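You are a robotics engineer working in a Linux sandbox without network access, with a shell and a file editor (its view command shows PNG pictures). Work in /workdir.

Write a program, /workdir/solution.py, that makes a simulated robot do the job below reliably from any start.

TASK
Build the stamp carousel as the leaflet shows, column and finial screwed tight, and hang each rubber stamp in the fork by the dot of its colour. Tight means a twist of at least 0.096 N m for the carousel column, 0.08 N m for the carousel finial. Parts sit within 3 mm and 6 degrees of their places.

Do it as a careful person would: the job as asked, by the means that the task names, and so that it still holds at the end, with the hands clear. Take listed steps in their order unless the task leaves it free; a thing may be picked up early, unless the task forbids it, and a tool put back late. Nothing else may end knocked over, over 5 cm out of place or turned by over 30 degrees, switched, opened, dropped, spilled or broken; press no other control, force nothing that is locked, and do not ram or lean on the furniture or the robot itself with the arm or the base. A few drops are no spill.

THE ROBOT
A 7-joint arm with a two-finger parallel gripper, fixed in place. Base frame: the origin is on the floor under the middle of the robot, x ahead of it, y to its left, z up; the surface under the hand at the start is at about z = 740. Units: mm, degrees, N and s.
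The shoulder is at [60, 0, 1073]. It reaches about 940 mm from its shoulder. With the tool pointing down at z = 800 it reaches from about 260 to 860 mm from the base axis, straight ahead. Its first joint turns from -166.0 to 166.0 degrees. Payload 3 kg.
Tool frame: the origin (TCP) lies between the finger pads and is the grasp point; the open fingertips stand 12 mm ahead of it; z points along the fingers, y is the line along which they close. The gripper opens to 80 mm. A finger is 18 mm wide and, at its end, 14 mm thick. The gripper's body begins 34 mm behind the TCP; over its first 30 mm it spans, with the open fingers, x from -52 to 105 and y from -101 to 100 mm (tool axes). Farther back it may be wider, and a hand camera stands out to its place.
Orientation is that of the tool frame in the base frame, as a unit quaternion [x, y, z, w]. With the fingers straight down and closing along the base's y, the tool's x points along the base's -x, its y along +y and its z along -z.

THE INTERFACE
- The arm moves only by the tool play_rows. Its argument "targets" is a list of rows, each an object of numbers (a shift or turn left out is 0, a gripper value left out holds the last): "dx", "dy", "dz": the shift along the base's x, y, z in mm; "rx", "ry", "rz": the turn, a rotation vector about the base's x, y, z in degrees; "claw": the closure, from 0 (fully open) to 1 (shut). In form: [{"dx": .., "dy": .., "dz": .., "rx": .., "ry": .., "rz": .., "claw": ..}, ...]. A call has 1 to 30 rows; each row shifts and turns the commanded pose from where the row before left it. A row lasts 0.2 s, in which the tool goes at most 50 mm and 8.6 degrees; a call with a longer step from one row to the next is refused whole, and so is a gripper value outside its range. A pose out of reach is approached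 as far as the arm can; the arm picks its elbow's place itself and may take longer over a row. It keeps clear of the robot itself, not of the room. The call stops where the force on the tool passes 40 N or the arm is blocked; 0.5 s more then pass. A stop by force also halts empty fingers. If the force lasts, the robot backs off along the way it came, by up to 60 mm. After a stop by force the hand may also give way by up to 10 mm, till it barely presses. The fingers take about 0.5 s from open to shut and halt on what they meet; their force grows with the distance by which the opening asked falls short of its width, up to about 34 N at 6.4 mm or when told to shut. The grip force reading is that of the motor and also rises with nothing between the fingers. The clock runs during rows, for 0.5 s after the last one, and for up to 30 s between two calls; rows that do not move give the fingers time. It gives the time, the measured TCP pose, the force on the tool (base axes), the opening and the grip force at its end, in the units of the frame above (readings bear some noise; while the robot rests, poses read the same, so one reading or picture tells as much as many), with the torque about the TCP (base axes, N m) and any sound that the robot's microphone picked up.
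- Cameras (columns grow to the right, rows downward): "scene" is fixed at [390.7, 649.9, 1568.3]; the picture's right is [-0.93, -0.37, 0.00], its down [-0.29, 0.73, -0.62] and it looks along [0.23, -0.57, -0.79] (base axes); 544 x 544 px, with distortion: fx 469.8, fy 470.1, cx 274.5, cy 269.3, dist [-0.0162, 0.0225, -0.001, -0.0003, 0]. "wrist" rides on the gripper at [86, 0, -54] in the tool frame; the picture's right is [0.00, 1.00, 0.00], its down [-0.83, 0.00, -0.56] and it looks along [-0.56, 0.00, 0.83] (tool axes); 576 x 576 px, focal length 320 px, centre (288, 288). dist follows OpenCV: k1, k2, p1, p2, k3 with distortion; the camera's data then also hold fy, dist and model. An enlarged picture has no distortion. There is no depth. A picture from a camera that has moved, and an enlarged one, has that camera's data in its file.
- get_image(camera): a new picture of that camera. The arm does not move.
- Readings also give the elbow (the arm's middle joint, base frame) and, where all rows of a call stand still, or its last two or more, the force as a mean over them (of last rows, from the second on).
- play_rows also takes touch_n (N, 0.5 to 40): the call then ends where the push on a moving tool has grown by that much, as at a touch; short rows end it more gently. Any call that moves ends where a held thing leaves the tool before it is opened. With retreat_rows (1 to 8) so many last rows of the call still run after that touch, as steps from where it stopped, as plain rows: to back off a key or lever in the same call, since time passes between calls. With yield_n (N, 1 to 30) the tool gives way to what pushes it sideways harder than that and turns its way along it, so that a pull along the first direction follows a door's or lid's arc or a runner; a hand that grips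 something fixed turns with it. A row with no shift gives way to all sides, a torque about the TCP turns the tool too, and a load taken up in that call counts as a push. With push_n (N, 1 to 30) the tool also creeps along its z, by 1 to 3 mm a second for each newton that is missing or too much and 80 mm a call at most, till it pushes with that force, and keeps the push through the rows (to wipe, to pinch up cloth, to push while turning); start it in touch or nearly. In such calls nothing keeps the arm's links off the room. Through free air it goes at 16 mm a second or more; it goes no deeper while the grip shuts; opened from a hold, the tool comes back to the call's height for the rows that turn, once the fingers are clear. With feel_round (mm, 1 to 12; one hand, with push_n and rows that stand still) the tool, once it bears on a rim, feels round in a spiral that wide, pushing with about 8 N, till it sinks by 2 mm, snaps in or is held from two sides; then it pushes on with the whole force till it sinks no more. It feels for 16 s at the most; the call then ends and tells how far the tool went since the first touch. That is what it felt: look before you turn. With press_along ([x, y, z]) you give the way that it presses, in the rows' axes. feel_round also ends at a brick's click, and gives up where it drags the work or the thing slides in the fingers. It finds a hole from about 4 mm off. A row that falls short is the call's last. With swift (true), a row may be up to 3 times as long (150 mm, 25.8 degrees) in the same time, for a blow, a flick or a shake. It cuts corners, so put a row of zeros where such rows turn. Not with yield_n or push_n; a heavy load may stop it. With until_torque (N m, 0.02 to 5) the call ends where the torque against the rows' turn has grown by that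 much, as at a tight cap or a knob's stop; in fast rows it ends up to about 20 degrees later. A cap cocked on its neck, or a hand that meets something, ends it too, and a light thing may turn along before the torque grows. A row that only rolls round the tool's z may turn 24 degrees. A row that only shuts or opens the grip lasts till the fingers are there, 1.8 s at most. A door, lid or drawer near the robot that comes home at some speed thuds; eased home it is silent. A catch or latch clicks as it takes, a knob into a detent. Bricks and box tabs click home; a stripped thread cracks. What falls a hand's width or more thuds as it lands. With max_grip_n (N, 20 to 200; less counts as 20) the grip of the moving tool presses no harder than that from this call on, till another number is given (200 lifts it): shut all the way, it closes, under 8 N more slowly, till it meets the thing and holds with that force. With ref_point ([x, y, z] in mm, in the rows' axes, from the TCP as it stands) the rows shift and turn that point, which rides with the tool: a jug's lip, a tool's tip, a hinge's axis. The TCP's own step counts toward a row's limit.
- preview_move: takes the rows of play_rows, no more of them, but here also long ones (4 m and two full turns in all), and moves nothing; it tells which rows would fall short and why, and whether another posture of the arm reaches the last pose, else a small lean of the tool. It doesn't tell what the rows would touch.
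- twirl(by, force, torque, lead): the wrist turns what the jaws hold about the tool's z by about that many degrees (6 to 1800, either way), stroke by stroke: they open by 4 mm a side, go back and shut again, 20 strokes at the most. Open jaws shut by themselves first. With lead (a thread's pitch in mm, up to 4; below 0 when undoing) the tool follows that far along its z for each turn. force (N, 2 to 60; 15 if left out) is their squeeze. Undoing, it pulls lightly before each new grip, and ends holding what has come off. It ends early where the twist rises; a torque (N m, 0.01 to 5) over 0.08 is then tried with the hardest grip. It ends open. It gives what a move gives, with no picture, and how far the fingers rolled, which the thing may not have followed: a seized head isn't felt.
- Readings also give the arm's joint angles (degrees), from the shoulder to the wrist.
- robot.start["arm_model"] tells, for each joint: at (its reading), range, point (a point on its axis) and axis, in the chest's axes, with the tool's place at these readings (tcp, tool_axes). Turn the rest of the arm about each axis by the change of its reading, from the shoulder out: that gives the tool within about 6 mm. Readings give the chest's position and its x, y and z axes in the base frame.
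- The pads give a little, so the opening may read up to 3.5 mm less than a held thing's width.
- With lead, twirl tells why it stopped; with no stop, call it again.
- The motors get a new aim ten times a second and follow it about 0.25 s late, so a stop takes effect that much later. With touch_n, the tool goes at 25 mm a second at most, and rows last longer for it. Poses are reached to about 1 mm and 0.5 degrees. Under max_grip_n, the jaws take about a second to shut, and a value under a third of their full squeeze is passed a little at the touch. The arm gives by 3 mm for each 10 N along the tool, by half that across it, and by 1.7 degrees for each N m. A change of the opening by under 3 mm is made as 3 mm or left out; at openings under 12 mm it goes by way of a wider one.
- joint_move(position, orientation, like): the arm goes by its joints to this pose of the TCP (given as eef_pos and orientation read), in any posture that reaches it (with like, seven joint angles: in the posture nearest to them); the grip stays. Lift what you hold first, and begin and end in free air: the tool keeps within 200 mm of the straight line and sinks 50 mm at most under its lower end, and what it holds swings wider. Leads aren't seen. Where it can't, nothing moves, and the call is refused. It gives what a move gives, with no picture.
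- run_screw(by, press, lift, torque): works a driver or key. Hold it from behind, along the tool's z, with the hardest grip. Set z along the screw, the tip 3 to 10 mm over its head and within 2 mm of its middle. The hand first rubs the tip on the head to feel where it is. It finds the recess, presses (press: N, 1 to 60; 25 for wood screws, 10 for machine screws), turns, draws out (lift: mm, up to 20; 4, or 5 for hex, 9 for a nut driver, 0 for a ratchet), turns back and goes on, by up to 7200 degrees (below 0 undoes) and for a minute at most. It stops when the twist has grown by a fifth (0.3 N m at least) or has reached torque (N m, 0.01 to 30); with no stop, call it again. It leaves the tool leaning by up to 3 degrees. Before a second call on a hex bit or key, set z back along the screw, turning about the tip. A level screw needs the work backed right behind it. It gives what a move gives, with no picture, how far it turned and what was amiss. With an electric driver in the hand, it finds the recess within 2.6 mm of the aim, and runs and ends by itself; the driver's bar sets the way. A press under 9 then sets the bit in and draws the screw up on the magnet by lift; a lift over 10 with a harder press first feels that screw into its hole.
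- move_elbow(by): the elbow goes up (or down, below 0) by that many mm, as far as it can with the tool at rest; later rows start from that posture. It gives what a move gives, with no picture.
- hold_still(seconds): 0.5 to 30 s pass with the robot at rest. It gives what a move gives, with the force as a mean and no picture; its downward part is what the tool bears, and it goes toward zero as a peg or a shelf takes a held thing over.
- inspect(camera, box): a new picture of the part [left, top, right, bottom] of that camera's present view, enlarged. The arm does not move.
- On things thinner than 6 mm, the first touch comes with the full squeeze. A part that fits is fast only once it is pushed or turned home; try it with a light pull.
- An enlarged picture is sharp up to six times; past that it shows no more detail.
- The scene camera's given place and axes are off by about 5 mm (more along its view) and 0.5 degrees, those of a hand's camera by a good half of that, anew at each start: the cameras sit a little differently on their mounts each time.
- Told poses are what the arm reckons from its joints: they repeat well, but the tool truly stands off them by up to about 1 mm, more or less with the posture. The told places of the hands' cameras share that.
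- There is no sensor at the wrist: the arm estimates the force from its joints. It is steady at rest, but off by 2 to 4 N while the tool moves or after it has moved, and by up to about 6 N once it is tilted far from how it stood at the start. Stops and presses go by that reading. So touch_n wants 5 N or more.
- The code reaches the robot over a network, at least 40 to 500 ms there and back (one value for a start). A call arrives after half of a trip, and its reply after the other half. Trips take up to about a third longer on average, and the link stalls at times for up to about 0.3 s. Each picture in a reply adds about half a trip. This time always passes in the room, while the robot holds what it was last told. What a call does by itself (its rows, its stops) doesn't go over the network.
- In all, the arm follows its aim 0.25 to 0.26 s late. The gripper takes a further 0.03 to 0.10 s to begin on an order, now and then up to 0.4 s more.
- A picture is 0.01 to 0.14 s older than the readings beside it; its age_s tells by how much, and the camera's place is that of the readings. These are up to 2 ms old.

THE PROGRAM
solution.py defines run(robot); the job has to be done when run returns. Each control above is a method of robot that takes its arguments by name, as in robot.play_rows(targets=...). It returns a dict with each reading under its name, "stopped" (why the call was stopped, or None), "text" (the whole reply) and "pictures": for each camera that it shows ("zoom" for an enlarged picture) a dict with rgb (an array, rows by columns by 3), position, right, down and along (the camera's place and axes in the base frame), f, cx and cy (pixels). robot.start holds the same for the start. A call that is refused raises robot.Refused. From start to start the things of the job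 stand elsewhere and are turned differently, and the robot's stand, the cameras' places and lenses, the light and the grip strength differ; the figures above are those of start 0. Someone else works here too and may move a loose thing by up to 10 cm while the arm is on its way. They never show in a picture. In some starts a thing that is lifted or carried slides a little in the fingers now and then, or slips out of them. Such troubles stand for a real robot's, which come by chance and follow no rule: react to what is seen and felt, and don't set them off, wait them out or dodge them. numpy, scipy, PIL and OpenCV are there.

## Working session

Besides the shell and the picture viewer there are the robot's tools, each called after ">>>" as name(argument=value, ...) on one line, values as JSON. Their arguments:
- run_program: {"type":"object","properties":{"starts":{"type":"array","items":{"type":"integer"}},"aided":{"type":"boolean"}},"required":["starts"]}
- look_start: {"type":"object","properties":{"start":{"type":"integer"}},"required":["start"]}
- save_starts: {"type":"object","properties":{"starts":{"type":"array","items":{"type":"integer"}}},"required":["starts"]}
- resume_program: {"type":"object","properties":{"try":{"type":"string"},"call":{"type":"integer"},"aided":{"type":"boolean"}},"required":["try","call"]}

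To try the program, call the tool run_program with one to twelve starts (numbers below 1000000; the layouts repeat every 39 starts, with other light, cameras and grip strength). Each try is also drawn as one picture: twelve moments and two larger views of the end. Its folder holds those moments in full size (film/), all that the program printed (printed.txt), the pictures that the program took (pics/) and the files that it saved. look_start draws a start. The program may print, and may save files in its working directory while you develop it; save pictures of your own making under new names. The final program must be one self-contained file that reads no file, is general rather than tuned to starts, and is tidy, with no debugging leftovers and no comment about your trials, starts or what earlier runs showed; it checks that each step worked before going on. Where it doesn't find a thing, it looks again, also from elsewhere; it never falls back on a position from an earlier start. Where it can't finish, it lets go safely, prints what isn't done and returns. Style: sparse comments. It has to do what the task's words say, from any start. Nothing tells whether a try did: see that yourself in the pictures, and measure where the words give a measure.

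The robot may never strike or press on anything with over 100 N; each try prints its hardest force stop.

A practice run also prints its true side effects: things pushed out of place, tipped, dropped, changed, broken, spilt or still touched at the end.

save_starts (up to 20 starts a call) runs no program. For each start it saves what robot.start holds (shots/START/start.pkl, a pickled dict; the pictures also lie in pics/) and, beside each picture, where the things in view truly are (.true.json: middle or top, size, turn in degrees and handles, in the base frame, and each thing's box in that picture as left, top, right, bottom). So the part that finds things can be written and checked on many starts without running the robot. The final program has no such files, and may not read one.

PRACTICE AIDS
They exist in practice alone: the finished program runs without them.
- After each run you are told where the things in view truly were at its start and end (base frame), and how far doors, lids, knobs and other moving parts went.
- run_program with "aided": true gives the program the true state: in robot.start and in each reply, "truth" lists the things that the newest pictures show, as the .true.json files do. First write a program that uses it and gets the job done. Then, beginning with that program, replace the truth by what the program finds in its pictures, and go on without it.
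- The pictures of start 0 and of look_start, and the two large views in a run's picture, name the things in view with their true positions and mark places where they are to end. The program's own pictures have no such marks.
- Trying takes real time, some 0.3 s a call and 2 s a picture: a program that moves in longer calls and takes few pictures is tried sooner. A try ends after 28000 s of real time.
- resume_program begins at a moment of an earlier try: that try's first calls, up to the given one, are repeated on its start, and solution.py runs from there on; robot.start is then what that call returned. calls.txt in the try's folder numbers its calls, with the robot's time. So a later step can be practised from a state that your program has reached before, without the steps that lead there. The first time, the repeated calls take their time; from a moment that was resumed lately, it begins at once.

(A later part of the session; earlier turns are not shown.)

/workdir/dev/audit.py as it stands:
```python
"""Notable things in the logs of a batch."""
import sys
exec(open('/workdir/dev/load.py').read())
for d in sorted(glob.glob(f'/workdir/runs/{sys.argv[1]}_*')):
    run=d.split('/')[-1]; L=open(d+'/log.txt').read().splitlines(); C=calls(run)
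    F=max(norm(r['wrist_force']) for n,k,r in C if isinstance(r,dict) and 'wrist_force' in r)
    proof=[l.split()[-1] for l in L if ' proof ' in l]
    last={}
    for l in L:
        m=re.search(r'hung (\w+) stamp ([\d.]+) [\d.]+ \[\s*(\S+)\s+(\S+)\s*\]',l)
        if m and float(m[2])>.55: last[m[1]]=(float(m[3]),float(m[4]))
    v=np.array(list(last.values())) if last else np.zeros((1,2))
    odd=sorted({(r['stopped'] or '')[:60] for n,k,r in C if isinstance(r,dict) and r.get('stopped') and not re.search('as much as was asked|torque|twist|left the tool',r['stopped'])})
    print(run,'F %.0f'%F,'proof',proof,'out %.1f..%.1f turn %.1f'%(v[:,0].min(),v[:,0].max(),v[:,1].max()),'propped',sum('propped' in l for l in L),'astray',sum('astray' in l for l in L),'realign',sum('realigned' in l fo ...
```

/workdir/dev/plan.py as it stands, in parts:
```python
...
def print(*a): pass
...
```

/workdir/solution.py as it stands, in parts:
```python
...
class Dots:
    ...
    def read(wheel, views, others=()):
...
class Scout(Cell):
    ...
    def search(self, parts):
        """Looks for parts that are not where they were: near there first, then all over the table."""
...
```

```bash
cd /workdir && export OMP_NUM_THREADS=1; python3 dev/audit.py 052 2>&1 | cut -c1-220 | head -40; for r in runs/052_*; do echo -n "${r##*start}: "; grep explored $r/log.txt | awk '{printf "%s/%.2f/%s ", $3,$4,$5}'; echo; done; python3 - <<'E'
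import glob,re,numpy as np,collections
S=collections.defaultdict(list)
for f in glob.glob('/workdir/runs/052_*/log.txt')+glob.glob('/workdir/runs/047_*/log.txt'):
    run=f.split('/')[-2]
    for l in open(f):
        m=re.match(r'\[(\d+)\]\s+look (\w+) ([\d.]+)',l)
        if m and run[:3]=='052': S['look '+m[2]].append((float(m[3]),run[-3:],m[1]))
        m=re.match(r'\[(\d+)\]\s+refind (?:\w+ )?(\w+) ([\d.]+) ([\d.]+)',l)
        if m: S['refind '+m[2]].append((float(m[3]),run[-3:],m[1]))
        m=re.match(r'\[(\d+)\]\s+wheel ([\d.]+)',l)
        if m: S['wheel'].append((float(m[2]),run[-3:],m[1]))
        m=re.match(r'\[(\d+)\]\s+label \w+ stamp (-?[\d.]+)',l)
        if m: S['label'].append((round(abs(float(m[2])-.42),2),run[-3:],m[1]))
    best=collections.defaultdict(float)
    for l in open(f):
        m=re.match(r'\[(\d+)\]\s+hung (\w+) stamp ([\d.]+)',l)
        if m: best['hung',m[1]]=max(best['hung',m[1]],float(m[3]))
        m=re.match(r'\[(\d+)\]\s+grasp (?:\w+ )?([a-z]+) (\d+) ([\d.]+)',l)
        if m: best['grasp '+m[2],m[1]]=max(best['grasp '+m[2],m[1]],float(m[4]))
    for (k,c),v in best.items(): S[k].append((v,run[-3:],c))
for k in sorted(S): print(k,len(S[k]),' '.join('%.2f@%s:%s'%v for v in sorted(S[k])[:7]),'| p5 %.2f'%np.percentile([v[0] for v in S[k]],5))
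E
```

```text
052_start136 F 13 proof ['1.0', '2.0'] out -0.2..1.5 turn 1.7 propped 4 astray 0 realign 0 []
052_start143 F 12 proof ['1.0', '2.0'] out -0.3..2.1 turn 2.7 propped 0 astray 0 realign 0 []
052_start147 F 9 proof ['1.0', '2.0'] out -0.1..1.9 turn 1.7 propped 0 astray 0 realign 0 []
052_start148 F 11 proof ['2.0', '2.0'] out -0.3..2.3 turn 1.9 propped 0 astray 0 realign 0 []
052_start149 F 10 proof ['2.0', '2.0'] out -0.1..1.4 turn 2.0 propped 0 astray 0 realign 0 []
052_start150 F 9 proof ['1.0', '2.0'] out -0.2..2.2 turn 1.9 propped 0 astray 0 realign 0 []
052_start151 F 15 proof ['1.0', '1.0'] out -0.3..2.2 turn 2.1 propped 0 astray 0 realign 0 []
052_start152 F 17 proof ['0.0', '2.0'] out -0.2..1.7 turn 1.8 propped 0 astray 0 realign 0 []
052_start153 F 9 proof ['2.0', '2.0'] out -0.3..1.6 turn 2.4 propped 0 astray 0 realign 0 []
052_start154 F 10 proof ['2.0', '11.0'] out -0.2..2.3 turn 1.5 propped 0 astray 0 realign 0 []
052_start155 F 15 proof ['1.0', '2.0'] out -0.3..1.9 turn 2.0 propped 0 astray 0 realign 0 []
052_start19 F 17 proof ['2.0', '2.0'] out -0.3..2.2 turn 2.0 propped 0 astray 0 realign 0 []
136: 7/1.10/16 9/1.10/17 
143: 5/1.09/12 7/1.12/15 8/1.13/13 
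147: 4/0.97/8 7/1.14/6 9/1.16/9 
148: 4/0.77/8 5/1.09/12 7/1.13/11 8/1.14/11 
149: 4/0.92/8 5/1.10/6 7/1.13/6 
150: 2/0.94/9 7/1.13/14 
151: 4/1.14/14 7/1.17/15 
152: 5/1.05/8 8/1.13/9 
153: 5/1.10/11 8/1.11/14 
154: 5/0.99/14 7/1.01/12 
155: 6/1.10/9 9/1.10/10 
19: 3/0.66/10 5/0.99/11 7/1.08/12 9/1.08/12 
grasp collar 108 0.60@150:395 0.69@154:217 0.71@118:245 0.72@124:232 0.72@155:307 0.73@t19:192 0.74@143:317 | p5 0.73
grasp column 115 0.74@150:146 0.78@150:67 0.79@124:65 0.79@151:62 0.80@133:66 0.80@154:75 0.81@125:62 | p5 0.81
grasp finial 106 0.79@133:321 0.79@155:366 0.80@132:275 0.81@125:295 0.82@125:299 0.82@129:347 0.83@125:302 | p5 0.82
grasp stamp 1148 0.30@128:503 0.33@128:257 0.43@128:509 0.48@128:263 0.49@128:979 0.50@128:985 0.52@128:984 | p5 0.81
grasp wheel 96 0.84@128:308 0.85@124:193 0.86@118:193 0.86@126:254 0.86@131:187 0.86@133:222 0.86@150:356 | p5 0.86
hung 707 0.72@143:952 0.73@136:929 0.73@143:1026 0.73@150:1032 0.73@150:958 0.74@128:1110 0.75@118:912 | p5 0.81
label 307 0.08@124:591 0.08@t19:637 0.09@t19:477 0.10@t19:847 0.12@133:998 0.12@147:570 0.12@154:431 | p5 0.16
look collar 12 0.82@153:250 0.88@136:321 0.88@147:325 0.89@143:330 0.89@148:329 0.89@150:420 0.89@155:328 | p5 0.85
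look column 36 0.68@136:96 0.69@136:131 0.71@136:122 0.84@151:155 0.84@155:136 0.85@149:114 0.85@151:130 | p5 0.70
look finial 24 0.86@155:404 0.87@143:409 0.87@152:331 0.88@150:496 0.89@136:419 0.89@148:405 0.90@147:401 | p5 0.87
look foot 13 0.88@153:50 0.90@152:49 0.92@136:51 0.94@150:124 0.94@150:45 0.95@148:48 0.95@149:45 | p5 0.89
look wheel 43 0.90@153:208 0.94@150:369 0.95@136:270 0.95@136:279 0.95@143:206 0.95@143:215 0.95@143:253 | p5 0.95
refind collar 69 0.00@128:342 0.62@154:196 0.63@134:212 0.63@154:186 0.66@127:256 0.67@125:227 0.69@118:236 | p5 0.64
refind column 70 0.06@118:59 0.70@155:65 0.71@125:57 0.73@150:136 0.76@124:60 0.77@150:57 0.77@151:57 | p5 0.74
refind finial 54 0.00@136:338 0.62@153:267 0.63@129:168 0.64@154:247 0.65@129:331 0.65@152:272 0.66@129:327 | p5 0.64
refind stamp 800 0.52@128:973 0.52@154:505 0.53@128:970 0.57@128:251 0.58@128:497 0.63@126:755 0.65@126:681 | p5 0.85
refind wheel 48 0.82@136:235 0.89@118:188 0.89@131:170 0.90@154:138 0.91@153:169 0.91@t19:271 0.92@136:231 | p5 0.89
wheel 1237 0.06@118:487 0.06@118:487 0.62@127:638 0.69@127:513 0.76@118:572 0.76@129:1000 0.77@126:879 | p5 0.84
```

```bash
cd /workdir && cat dev/mk.sh && dev/mk.sh final && grep -c '#D' solution.py; awk 'length>120' solution.py | wc -l; grep -n 'print(' solution.py; wc solution.py; python -m pyflakes solution.py 2>&1 | head; diff -rq src dev/old/src_049
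```

```text
#!/bin/bash
# mk.sh [exp file]: dev build with recorder;  mk.sh final: clean build
cd /workdir
if [ "$1" = final ]; then cat src/*.py | grep -v '#D$' > solution.py; else cat src/*.py ${1:+dev/$1} dev/rec.py > solution.py; fi
python3 -m py_compile solution.py && rm -rf __pycache__
0
0
2152:                print("Trying again:", trouble)
2192:    print("Not done: " + ", ".join(undone) if undone else "The carousel is built and all stamps hang.")
  2192  13297 108230 solution.py
python3.13: No module named pyflakes
```

```bash
cd /workdir && sed -n 1,420p solution.py
```

```text
"""Builds the stamp carousel and hangs the stamps. Units: mm, degrees, N."""
import contextlib
import copy
import functools
import itertools
import typing

import cv2
import numpy as np
from scipy.ndimage import gaussian_filter1d
from scipy.optimize import linear_sum_assignment
from scipy.spatial.transform import Rotation

X, Y, Z = np.eye(3)
DOWN = np.diag([-1.0, 1.0, -1.0])


def turn(axis, degrees=1.0):
    return cv2.Rodrigues(np.radians(np.asarray(axis, float) * degrees))[0]


def rotvec(R):
    return np.degrees(Rotation.from_matrix(R).as_rotvec())


def norm(v):
    return float(np.linalg.norm(v))


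def unit(v):
    return np.asarray(v, float) / max(norm(v), 1e-9)


def flat(v):
    return np.array([v[0], v[1], 0.0])


def heading(degrees):
    return np.array([np.cos(np.radians(degrees)), np.sin(np.radians(degrees)), 0.0])


def bearing(v):
    return float(np.degrees(np.arctan2(v[1], v[0])))


def wrap(degrees):
    return (degrees + 180.0) % 360.0 - 180.0


def swing(a, b):
    """The shortest rotation that takes direction a to direction b."""
    axis = np.cross(a, b)
    return turn(unit(axis), np.degrees(np.arctan2(norm(axis), a @ b)))


def tool(facing, lean=0.0):
    """Fingers down, camera looking along `facing`, fingertips swung that way by `lean`."""
    return turn(Z, facing) @ turn(Y, -lean) @ DOWN


def lathe(profile, at=(0, 0), sides=36):
    angles = np.linspace(0, 2 * np.pi, sides, endpoint=False)
    return np.vstack([np.c_[at[0] + r * np.cos(angles), at[1] + r * np.sin(angles), np.full(sides, z)]
                      for r, z in profile])


def cuboid(xs, ys, zs):
    return np.array(list(itertools.product(xs, ys, zs)), float)


def ring(radius, height, count=8, phase=0.0):
    return [radius * heading(phase + 360 * i / count) + height * Z for i in range(count)]


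# The hand, in the tool frame. Finger shapes are for the +y finger of shut jaws.
LENS = np.array([86.0, 0.0, -53.6])
LENS_AXES = turn(Y, -34.22) @ np.array([Y, -X, Z]).T
FINGER_SHAPES = [cuboid((-9.5, 9.5), (0, 14.5), (-7, 12.5)),
                 np.vstack([cuboid((-10, 10), (7, 15), (-6,)), cuboid((-12, 12), (8, 26), (-24, -36))])]
PALM_FACE = cuboid((-18, 18), (-100, 100), (-60, -34))
FINGER_BALLS = np.array([(x, y, z, 4.0) for x in (-5, 5) for y, z in
                         ((4, 8), (10, 8), (4, -2), (10, -2), (14, -11), (18, -18), (21, -25), (21, -32))])
HAND_BALLS = np.array([(0, y, z, r) for y in range(-84, 85, 14) for z, r in ((-53, 20), (-76, 24), (-100, 24))]
                      + [(-43, y, z, 11) for y in (-9, 9) for z in (-54, -65, -76)]
                      + [(95, 0, -66, 22), (72, 0, -76, 10), (56, 0, -83, 10), (40, 0, -90, 10)]
                      + [(0, 0, z, 48) for z in (-135, -165, -200, -235)]
                      + [(*v, 26) for v in ring(66, -130)], float)
LEVERS = np.array([2, 2, 2, 2, 1, 1, 1])  # how much each joint moves the hand

# Log brightness, log red over blue and log greenness, each less that of the table top.
PAINTS = {"white": (0.65, 0.23, 0.02), "black": (-0.7, 0.31, -0.04), "yellow": (0.15, 1.55, 0.52),
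          "orange": (-0.15, 1.52, 0.04), "red": (-0.3, 1.32, -0.47), "brown": (-0.45, 0.7, -0.05),
          "pink": (0.35, 0.5, -0.37), "purple": (-0.2, -0.03, -0.58), "blue": (-0.15, -0.72, -0.16),
          "green": (-0.28, 0.19, 0.6)}
TONES = dict(PAINTS, beech=(-0.05, 0.8, 0.04), walnut=(-0.42, 0.7, -0.11), brass=(0.0, 0.95, 0.15),
             iron=(-0.5, 0.28, -0.01), steel=(0.05, 0.26, 0.01), paper=(0.6, 0.36, 0.05))
BLENDS = {"dot": tuple(PAINTS), "vivid": ("yellow", "orange", "red", "pink", "purple", "blue", "green")}
GREY = np.float32([0.25, 0.0])

STUD_TOP, BOSS_TOP = 42.0, 28.0
COLUMN_LENGTH, FLANGE_TOP, SPINDLE_TOP = 150.6, 100.0, 139.6
PLATE, HUB_TOP, COLLAR_HEIGHT = 3.6, 29.5, 8.5
DOT_RADIUS, SEAT_RADIUS, RIM_RADIUS = 58.0, 81.5, 104.0
KNOB_BASE = 46.2
CLEAR_HEIGHT = 85.0  # over the tops of standing stamps
WALL_GAP = 110.0  # how far past the table's outer edges the room is taken to be free
LIFT = 9.0  # of a knob over the wheel, to pass the bumps of its fork
HANDY, TURN_RANGE = 20, (-45, 95)  # bearings of a fork, from the wheel's near side, that suit the wrist
TIME_LIMIT = 7000.0

# Convex pieces as (stuff, corners); later ones are drawn over earlier ones.
SHAPES = {
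    "foot": [("iron", lathe([(65.7, 1.8), (65.7, 5.7), (63.7, 8.6)], sides=72)),
             ("steel", lathe([(4, BOSS_TOP), (4, 39), (2.8, STUD_TOP)]))],
    "column": [("walnut", lathe([(15.9, 0), (15.9, 5), (11.35, 10)])),
               ("walnut", lathe([(11.35, 10), (11.35, 87.6)])),
               ("walnut", lathe([(11.35, 87.6), (17.85, 95.8), (17.85, FLANGE_TOP)])),
               ("steel", lathe([(4.9, FLANGE_TOP), (4.9, 138.3), (4.3, SPINDLE_TOP)])),
               ("steel", lathe([(2.8, SPINDLE_TOP), (2.8, 149.3), (1.5, COLUMN_LENGTH)]))],
    "wheel": [("dot", lathe([(9.47, PLATE)], at)) for at in ring(DOT_RADIUS, 0, 10)]
             + [("steel", lathe([(14, PLATE), (14, 27.4), (13, HUB_TOP)])), ("hole", lathe([(5.28, HUB_TOP)]))],
    "collar": [("brass", lathe([(11.9, 7.6), (11.6, 8.3)])), ("hole", lathe([(5.34, 7.7)]))],
    "collar on edge": [("brass", lathe([(11.7, 0.2), (11.7, 8.2)]))],
    "finial": [("walnut", lathe([(10.5, 0), (12.35, 1.6), (12.45, 15.4), (10.4, 21.9), (4.9, 28), (1, 29.9)]))],
    "stamp": [("beech", cuboid((-18.8, 18.8), (-8.8, 8.8), (2.5, 15.1))),
              ("paint", lathe([(6.45, 15.1), (4.47, 18.1)])), ("paint", lathe([(4.47, 18), (4.47, 46)])),
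              ("paint", lathe([(9, 44.5), (11.95, 49.2), (11.97, 63.3), (9, 69.4), (0.5, 71.3)]))],
    "leaflet": [("paper", np.array([(x, y, z) for x, z in ((0, 2), (150, 266)) for y in (-212, 212)], float))],
}
# Cylinders (radius, bottom, top), some drawn out along x and y, that enclose each kind of part.
SOLIDS = {
    "foot": [(66, 0, 10), (42, 0, 16), (21, 0, BOSS_TOP), (4, 0, STUD_TOP)],
    "column": [(16, 0, 9), (11.5, 0, 90), (18, 90, FLANGE_TOP), (5, 0, COLUMN_LENGTH)],
    "wheel": [(RIM_RADIUS, 0, PLATE), (14, 0, HUB_TOP)],
    "collar": [(12, 0, COLLAR_HEIGHT)],
    "finial": [(12.5, 0, 30)],
    "stamp": [(2, 0, 15, 17, 7), (6, 0, 45), (12, 45, 72)],
}
# Ways of resting on the table: attitude, height of the origin, period of the yaw.
RESTS = {
    "foot": [(np.eye(3), 0, 0)],
    "column": [(turn(Y, 88.3), 14.5, 360), (np.eye(3), 0, 0)],
    "wheel": [(np.eye(3), 0, 36)],
    "collar": [(np.eye(3), 0, 0), (turn(Y, 90), 11.5, 180)],
    "finial": [(np.eye(3), 0, 0), (turn(Y, 90), 12.4, 360)],
    "stamp": [(np.eye(3), 0, 180), (turn(Y, 86) @ turn(Z, 90), 8.7, 360), (turn(Y, 98), 19, 360)],
    "leaflet": [(np.eye(3), 0, 360)],
}
# From what tilt a part that is let go still rocks on to its base.
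ROCKS = {"finial": 20, "stamp": 10}
# Where each kind is gripped: height of the pads' middle, and the diameter there.
GRIPS = {"column": (120, 9.8), "wheel": (20, 28), "collar": (4, 24), "finial": (9, 25), "stamp": (59, 24)}
# Points where a part's colour should show (weight over 0) or should not (under 0).
MARKS = {
    "foot": [("iron", v, 1) for v in ring(50, 11) + ring(30, 16, 4)] + [("table", v, 1) for v in ring(82, 0, 12)],
    "column": [("walnut", z * Z, 1) for z in (8, 25, 42, 59, 76, 93)] + [("steel", z * Z, 0.5) for z in (112, 130)]
              + [("walnut", v, -0.5) for v in cuboid((0,), (-26, 26), (20, 50, 80))]
              + [("walnut", z * Z, -0.5) for z in (-18, 125)],
    "wheel": [("vivid", v, 1) for v in ring(DOT_RADIUS, PLATE, 10)]
             + [("vivid", v, -0.5) for v in ring(DOT_RADIUS, PLATE, 10, 18) + ring(86, PLATE, 10, 18)],
    "collar": [("brass", v, 1) for v in ring(8.5, 8)] + [("brass", v, -1) for v in ring(19, 8)],
    "collar on edge": [("brass", v, 1) for v in ring(8.5, 4)]
                      + [("brass", v, -0.7) for v in cuboid((5,), (-8, 8), (-13, 21))]
                      + [("brass", v, -0.7) for v in cuboid((5,), (-22, 22), (4,))],
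    "finial": [("walnut", v, 1) for v in ring(5, 15, 4)] + [("walnut", v, -0.5) for v in ring(23, 15)],
    "stamp": [("paint", v, 1) for v in ring(5, 58, 4)] + [("paint", v, -0.5) for v in ring(25, 58)]
             + [("beech", v, 0.7) for v in cuboid((-13, 13), (0,), (12,))],
    "leaflet": [("paper", np.array([0.57 * z, y, z]), 1) for z in (10, 45) for y in (-196, -150, -25, 25, 150, 196)]
               + [("paper", np.array([-18.0, y, 0]), -1) for y in (-196, -100, 0, 100, 196)]
               + [("paper", np.array([0.57 * z, y, z]), -1) for z in (10, 45) for y in (-230, 230)],
}


class Trouble(Exception):
    """A step did not go as planned and may be tried again."""


class NoWay(Trouble):
    """A pose cannot be reached; nothing has moved."""


class Part:
    def __init__(self, kind, colour=None):
        self.kind, self.colour = kind, colour
        self.name = f"{colour} {kind}" if colour else kind
        self.p, self.R = None, np.eye(3)
        self.fitted, self.lost_near, self.failed_grips = False, None, []
        self.label_known = False  # once it is, a stamp's label is on its +y side

    def at(self, p, R=None):
        other = copy.copy(self)
        other.p, other.R = np.array(p, float), self.R if R is None else R
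        return other

    def forget(self, near=None):
        self.lost_near = near if near is not None else self.lost_near if self.p is None else self.middle
        self.p, self.fitted, self.label_known = None, False, False

    def world(self, local):
        return self.p + np.asarray(local, float) @ self.R.T

    @property
    def upright(self):
        return self.R[2, 2] > 0.8

    @property
    def plumb(self):
        return self.R[2, 2] > 0.99

    @property
    def middle(self):
        return self.world(Z * max(points[:, 2].max() for _, points in SHAPES[self.kind]) / 2)

    @property
    def lowest(self):
        return self.hull_points()[:, 2].min()

    @property
    def form(self):
        return "collar on edge" if self.kind == "collar" and not self.upright else self.kind

    def pieces(self):
        return [(self.colour if stuff == "paint" else stuff, self.world(points)) for stuff, points in SHAPES[self.form]]

    def distance(self, points):
        local = (points - self.p) @ self.R
        x, y, z = local.T
        if self.kind == "leaflet":
            return np.max([0.492 * z - 0.871 * x - 4, abs(y) - 218, z - 270, x - 200], axis=0)
        gaps = [np.stack([np.hypot(*np.maximum(abs(local[:, :2]) - (drawn or 0), 0).T) - r,
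                          np.maximum(low - z, z - high)]) for r, low, high, *drawn in SOLIDS[self.kind]]
        return np.min([np.linalg.norm(np.maximum(g, 0), axis=0) + np.minimum(g.max(0), 0) for g in gaps], axis=0)

    def hull_points(self):
        return self.world(hull_points(self.kind))


@functools.cache
def hull_points(kind):
    points = []
    for r, low, high, *drawn in SOLIDS[kind]:
        wall = [(r, z) for z in np.linspace(low, high, 2 + int((high - low) / 20))]
        circles = lathe(wall + [(inner, low) for inner in np.arange(r - 22, 20, -22)], sides=8 + 4 * int(r / 12))
        points.append(circles + np.sign(circles.round(3)) * ([*drawn, 0] if drawn else 0))
    return np.vstack(points)


class Arm:
    """Kinematics of the arm, from the model that the robot gives at the start."""

    def __init__(self, start):
        model = start["arm_model"]
        axes = np.array(start["chest axes"], float).T
        origin = np.array(start["chest position"], float)
        self.zero = np.array(model["at"], float)
        self.low, self.high = np.array(model["range"], float).T + [[6], [-6]]
        self.low[3] = 30.0  # the elbow is straight just short of this
        self.mid_roll = (self.low[6] + self.high[6]) / 2
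        self.points = np.array(model["point"], float) @ axes.T + origin
        self.axes = np.array([unit(axes @ a) for a in model["axis"]])
        self.tcp = axes @ model["tcp"] + origin
        self.frame = Rotation.from_matrix(axes @ np.array(model["tool_axes"], float).T).as_matrix()
        self.base = flat(self.points[0])

    def forward(self, q):
        R, t, points, axes = np.eye(3), np.zeros(3), [], []
        for point, axis, angle in zip(self.points, self.axes, q - self.zero):
            points.append(R @ point + t)
            axes.append(R @ axis)
            R = R @ turn(axis, angle)
            t = points[-1] - R @ point
        return R @ self.tcp + t, R @ self.frame, np.array(points), np.array(axes)

    def solve(self, p, R, q, relax=0):
        """Joint angles near q for a tool pose, or None. For `relax` steps the elbow is drawn upright."""
        q = np.array(q, float)
        for i in range(40):
            tcp, frame, points, axes = self.forward(q)
            error = np.r_[(p - tcp) / 300, cv2.Rodrigues(R @ frame.T)[0].ravel()]
            if norm(error) < 1.5e-3 and i >= relax:
                return q
            J = np.vstack([np.cross(axes, tcp - points).T / 300, axes.T])
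            error *= min(1, 0.4 / max(norm(error), 1e-9))
            pull = np.zeros(7)
            pull[2] = -0.8 * np.radians(q[2]) * (i < relax)
            for _ in range(2):
                inverse = J.T @ np.linalg.inv(J @ J.T + 1e-3 * np.eye(6))
                step = np.degrees(inverse @ (error - J @ pull) + pull)
                stuck = (q + step < self.low) | (q + step > self.high)
                if not stuck.any():
                    break
                J[:, stuck] = 0
            q = np.clip(q + step * min(1, 25 / max(abs(step).max(), 1e-9)), self.low, self.high)
        return None

    def posture(self, p, R):
        """An elbow-up posture for a tool pose, or None."""
        if norm(p - 207 * R[:, 2] - self.points[0]) > 812:
            return None
        q = self.solve(p, R, [bearing(p - self.base), 15, 0, 115, 0, 50, self.mid_roll + self.roll(p, R)], relax=8)
        return q if q is not None and abs(q[2]) < 60 and q[3] > 37 and abs(q[4]) < 125 else None

    def roll(self, p, R):
        """How far the last joint is from the middle of its range, for a tool that points about down."""
        return wrap(bearing(p - self.base) - bearing(R[:, 1]) + 90 - self.mid_roll)

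    def rolls_freely(self, *poses):
        """Whether the tool can go from pose to pose with the last joint clear of its stops."""
        rolls = np.array([self.roll(*pose) for pose in poses])
        return abs(rolls).max() < self.high[6] - self.mid_roll and np.ptp(rolls) < 200

    def strain(self, q):
        """How awkward a posture is: small in the middle of the joints' ranges."""
        edges = np.minimum(q - self.low, self.high - q)
        return np.maximum(30 - edges, 0).sum() / 3 + abs(q[4]) / 15 + max(25 - q[5], 0) / 3

    def balls(self, q):
        """Balls (x, y, z, radius) that enclose the forearm and the wrist."""
        _, _, points, axes = self.forward(q)
        elbow, wrist = points[3], points[5]
        spine = [(*(wrist + share * (elbow - wrist)), 66) for share in np.linspace(0, 1, 7)]
        cheeks = [(*(wrist + share * (elbow - wrist) + side * axes[5]), 52) for side in (-70, 70) for share in (0, 0.2)]
        return np.array(spine + cheeks + [(*(wrist + points[6]) / 2, 62)])


class Hand:
    """The robot's controls, in absolute poses."""

    def __init__(self, robot):
        self.robot, self.arm, self.camera = robot, Arm(robot.start), Camera()
        self.still = True
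        self.note(robot.start)

    def note(self, reply, aim=None):
        self.reply, self.stopped = reply, reply["stopped"]
        self.p, self.R = np.array(reply["eef_pos"], float), Rotation.from_quat(reply["orientation"]).as_matrix()
        self.q, self.width = np.array(reply["joint angles"], float), reply["width"]
        self.force = np.array(reply["wrist_force"], float)
        miss = np.inf if aim is None or self.stopped else norm(aim[0] - self.p)
        self.aim = aim if miss < 2.5 else (self.p, self.R)
        return miss < 14

    def call(self, control, aim=None, **arguments):
        self.still = control == "hold_still"
        try:
            return self.note(getattr(self.robot, control)(**arguments), aim)
        except self.robot.Refused as refusal:
            raise Trouble(f"{control} was refused: {refusal}") from None

    def follow(self, poses, **options):
        for first in range(0, len(poses), 30):
            rows, (p, R) = [], self.aim
            for next_p, next_R in poses[first:first + 30]:
                change = np.r_[next_p - p, rotvec(next_R @ R.T)]
                rows.append(dict(zip(("dx", "dy", "dz", "rx", "ry", "rz"), change.tolist())))
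                p, R = next_p, next_R
            if not self.call("play_rows", (p, R), targets=rows, **options):
                return False
        return True

    def line(self, p, R=None, speed=120, **options):
        start_p, start_R = self.aim
        spin = rotvec((start_R if R is None else R) @ start_R.T)
        count = 1 + int(max(norm(p - start_p) / (0.2 * speed), norm(spin) / 7))
        steps = [0.4] + [1] * (count - 1) + [0.6, 0.25] if speed > 30 else [1] * count
        shares = np.cumsum(steps) / sum(steps)
        return self.follow([(start_p + s * (p - start_p), turn(s * spin) @ start_R) for s in shares], **options)

    def shift(self, by, speed=120, **options):
        return self.line(self.aim[0] + by, None, speed, **options)

    def orbit(self, centre, angle, rate=8):
        """Turns the tool about the upright line through `centre`."""
        start_p, start_R = self.aim
        steps = [0.25, 0.6] + [1] * (1 + int(abs(angle) / (0.2 * rate))) + [0.7, 0.4, 0.2]
        turns = [turn(Z, share * angle) for share in np.cumsum(steps) / sum(steps)]
        return self.follow([(centre + R @ (start_p - centre), R @ start_R) for R in turns])

    def joints(self, p, R, q):
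        """Goes straight through joint space: in one move or, if that is refused, row by row."""
        try:
            return self.call("joint_move", (p, R), position=p.tolist(),
                             orientation=Rotation.from_matrix(R).as_quat().tolist(), like=q.tolist())
        except Trouble:
            path = np.linspace(self.q, q, 3 + int(abs(q - self.q) @ LEVERS / 5))
            return self.follow([self.arm.forward(step)[:2] for step in path[1:-1]] + [(p, R)])

    def unwind(self):
        """Raises an elbow that has swung out, after rolling the tool away from its stop."""
        if abs(self.q[2]) > 45:
            away = turn(Z, 40 * np.sign(self.q[6] - self.arm.mid_roll))
            self.shift(50 * Z, 25, touch_n=10)
            self.line(self.aim[0], away @ self.aim[1], 25, touch_n=10)
            self.call("move_elbow", by=400)

    def jaws(self, width):
        self.call("play_rows", self.aim, targets=[{"claw": float(np.clip(1 - width / 80, 0, 1))}])

    def shut_on(self, diameter):
        self.jaws(0)
        return diameter - 4 < self.width < diameter + 2

    def come_to_rest(self):
        if not self.still:
            self.call("hold_still", self.aim, seconds=0.5)

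    def picture(self):
        self.come_to_rest()
        return View(self.robot.get_image(camera="wrist")["pictures"]["wrist"], self.camera, self.width)

    def close_up(self, points, margin=10):
        """An enlarged picture that takes in the given points."""
        self.come_to_rest()
        local = ((points - self.p) @ self.R - LENS) @ LENS_AXES
        depth = np.maximum(local[:, 2:], 30)
        uv, pad = 288 + 320 * local[:, :2] / depth, 320 * margin / depth
        low, high = np.clip((uv - pad).min(0), 0, 576), np.clip((uv + pad).max(0), 0, 576)
        half = int(np.clip((high - low).max() / 2, 56, 288))
        if half > 260:
            return self.picture()
```

```bash
cd /workdir && python - <<'E'
import ast,re,collections
s=open('solution.py').read()
t=ast.parse(s)
defs=[]
for n in ast.walk(t):
    if isinstance(n,(ast.FunctionDef,ast.ClassDef)): defs.append(n.name)
for n in t.body:
    if isinstance(n,ast.Assign):
        for x in ast.walk(n.targets[0]):
            if isinstance(x,ast.Name): defs.append(x.id)
    if isinstance(n,(ast.Import,ast.ImportFrom)):
        for a in n.names: defs.append(a.asname or a.name)
c=collections.Counter(re.findall(r'\w+',s))
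print('once:',[d for d in defs if c[d]<2])
# unused locals
for f in ast.walk(t):
    if isinstance(f,ast.FunctionDef):
        st={x.id for x in ast.walk(f) if isinstance(x,ast.Name) and isinstance(x.ctx,ast.Store)}|{a.arg for a in f.args.args}
        ld={x.id for x in ast.walk(f) if isinstance(x,ast.Name) and isinstance(x.ctx,ast.Load)}
        u=st-ld-{'_','self'}
        if u: print(f.name,u)
print([l for l in s.split('\n') if re.search(r'open\(|truth|imwrite|pickle|save|aided',l)])
E
grep -n '#' solution.py | wc -l; grep -n '#' solution.py; cp solution.py dev/old/solution_053.py; md5sum solution.py; cat dev/check_end.py
```

```text
once: ['run']
any_grip {'quick', 'part', 'grip'}
plain_grip {'quick', 'part'}
righting_grip {'quick'}
suits_hanging {'quick'}
[]
32
75:# The hand, in the tool frame. Finger shapes are for the +y finger of shut jaws.
88:LEVERS = np.array([2, 2, 2, 2, 1, 1, 1])  # how much each joint moves the hand
90:# Log brightness, log red over blue and log greenness, each less that of the table top.
105:CLEAR_HEIGHT = 85.0  # over the tops of standing stamps
106:WALL_GAP = 110.0  # how far past the table's outer edges the room is taken to be free
107:LIFT = 9.0  # of a knob over the wheel, to pass the bumps of its fork
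108:HANDY, TURN_RANGE = 20, (-45, 95)  # bearings of a fork, from the wheel's near side, that suit the wrist
111:# Convex pieces as (stuff, corners); later ones are drawn over earlier ones.
130:# Cylinders (radius, bottom, top), some drawn out along x and y, that enclose each kind of part.
139:# Ways of resting on the table: attitude, height of the origin, period of the yaw.
149:# From what tilt a part that is let go still rocks on to its base.
151:# Where each kind is gripped: height of the pads' middle, and the diameter there.
153:# Points where a part's colour should show (weight over 0) or should not (under 0).
188:        self.label_known = False  # once it is, a stamp's label is on its +y side
257:        self.low[3] = 30.0  # the elbow is straight just short of this
676:        hits.append((gaps < near) * (gaps > -near - 0.7) * np.minimum(2 * sure, 1))  # blur eats into dark things
919:    # Clearances
958:    # Moving
1236:        if span < 4 and len(outline(view, part, others)[0]) < 15:  # hidden from here, but seen a moment ago
1247:    # The stand
1270:        mount = self.camera.mount  # views from all round agree only if its sideways offset is fitted too
1435:    # Picking up
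1477:        # The fingers centre what they hold, so a sideways offset is the camera's.
1502:    # Putting down
1581:    # Clearing the way
1779:    # The stand
1832:                if not self.held:  # it may have fallen into place
1845:        if part is self.column and part.plumb and part.p[2] > self.table + BOSS_TOP - 5:  # so the foot is under it
1955:    # The stamps
2030:            else:  # it may have fallen into its fork
2108:        if stamp.p is None:  # not to be found on the table
2134:    # The whole job
90d51f7b11a233388242f9f6dc8882a4  solution.py
"""End truth: start; wheel x y turn; then red..white as x y turn."""
import sys, numpy as np
for line in sys.stdin:
    v = np.array(line.split(), float)
    w, S = v[1:4], v[4:].reshape(10, 3)
    wrap = lambda a: (a + 180) % 360 - 180
    turns = w[2] + 36 * np.arange(10)
    out = np.c_[np.sin(np.radians(turns)), -np.cos(np.radians(turns))]
    d = S[:, :2] - w[:2]
    rad = (d * out).sum(1); tan = d[:, 0] * out[:, 1] - d[:, 1] * out[:, 0]
    print(int(v[0]), 'radius %.1f..%.1f' % (rad.min(), rad.max()), 'sideways %.1f' % abs(tan).max(), 'turn %.0f' % abs(wrap(S[:, 2] - turns)).max())
```

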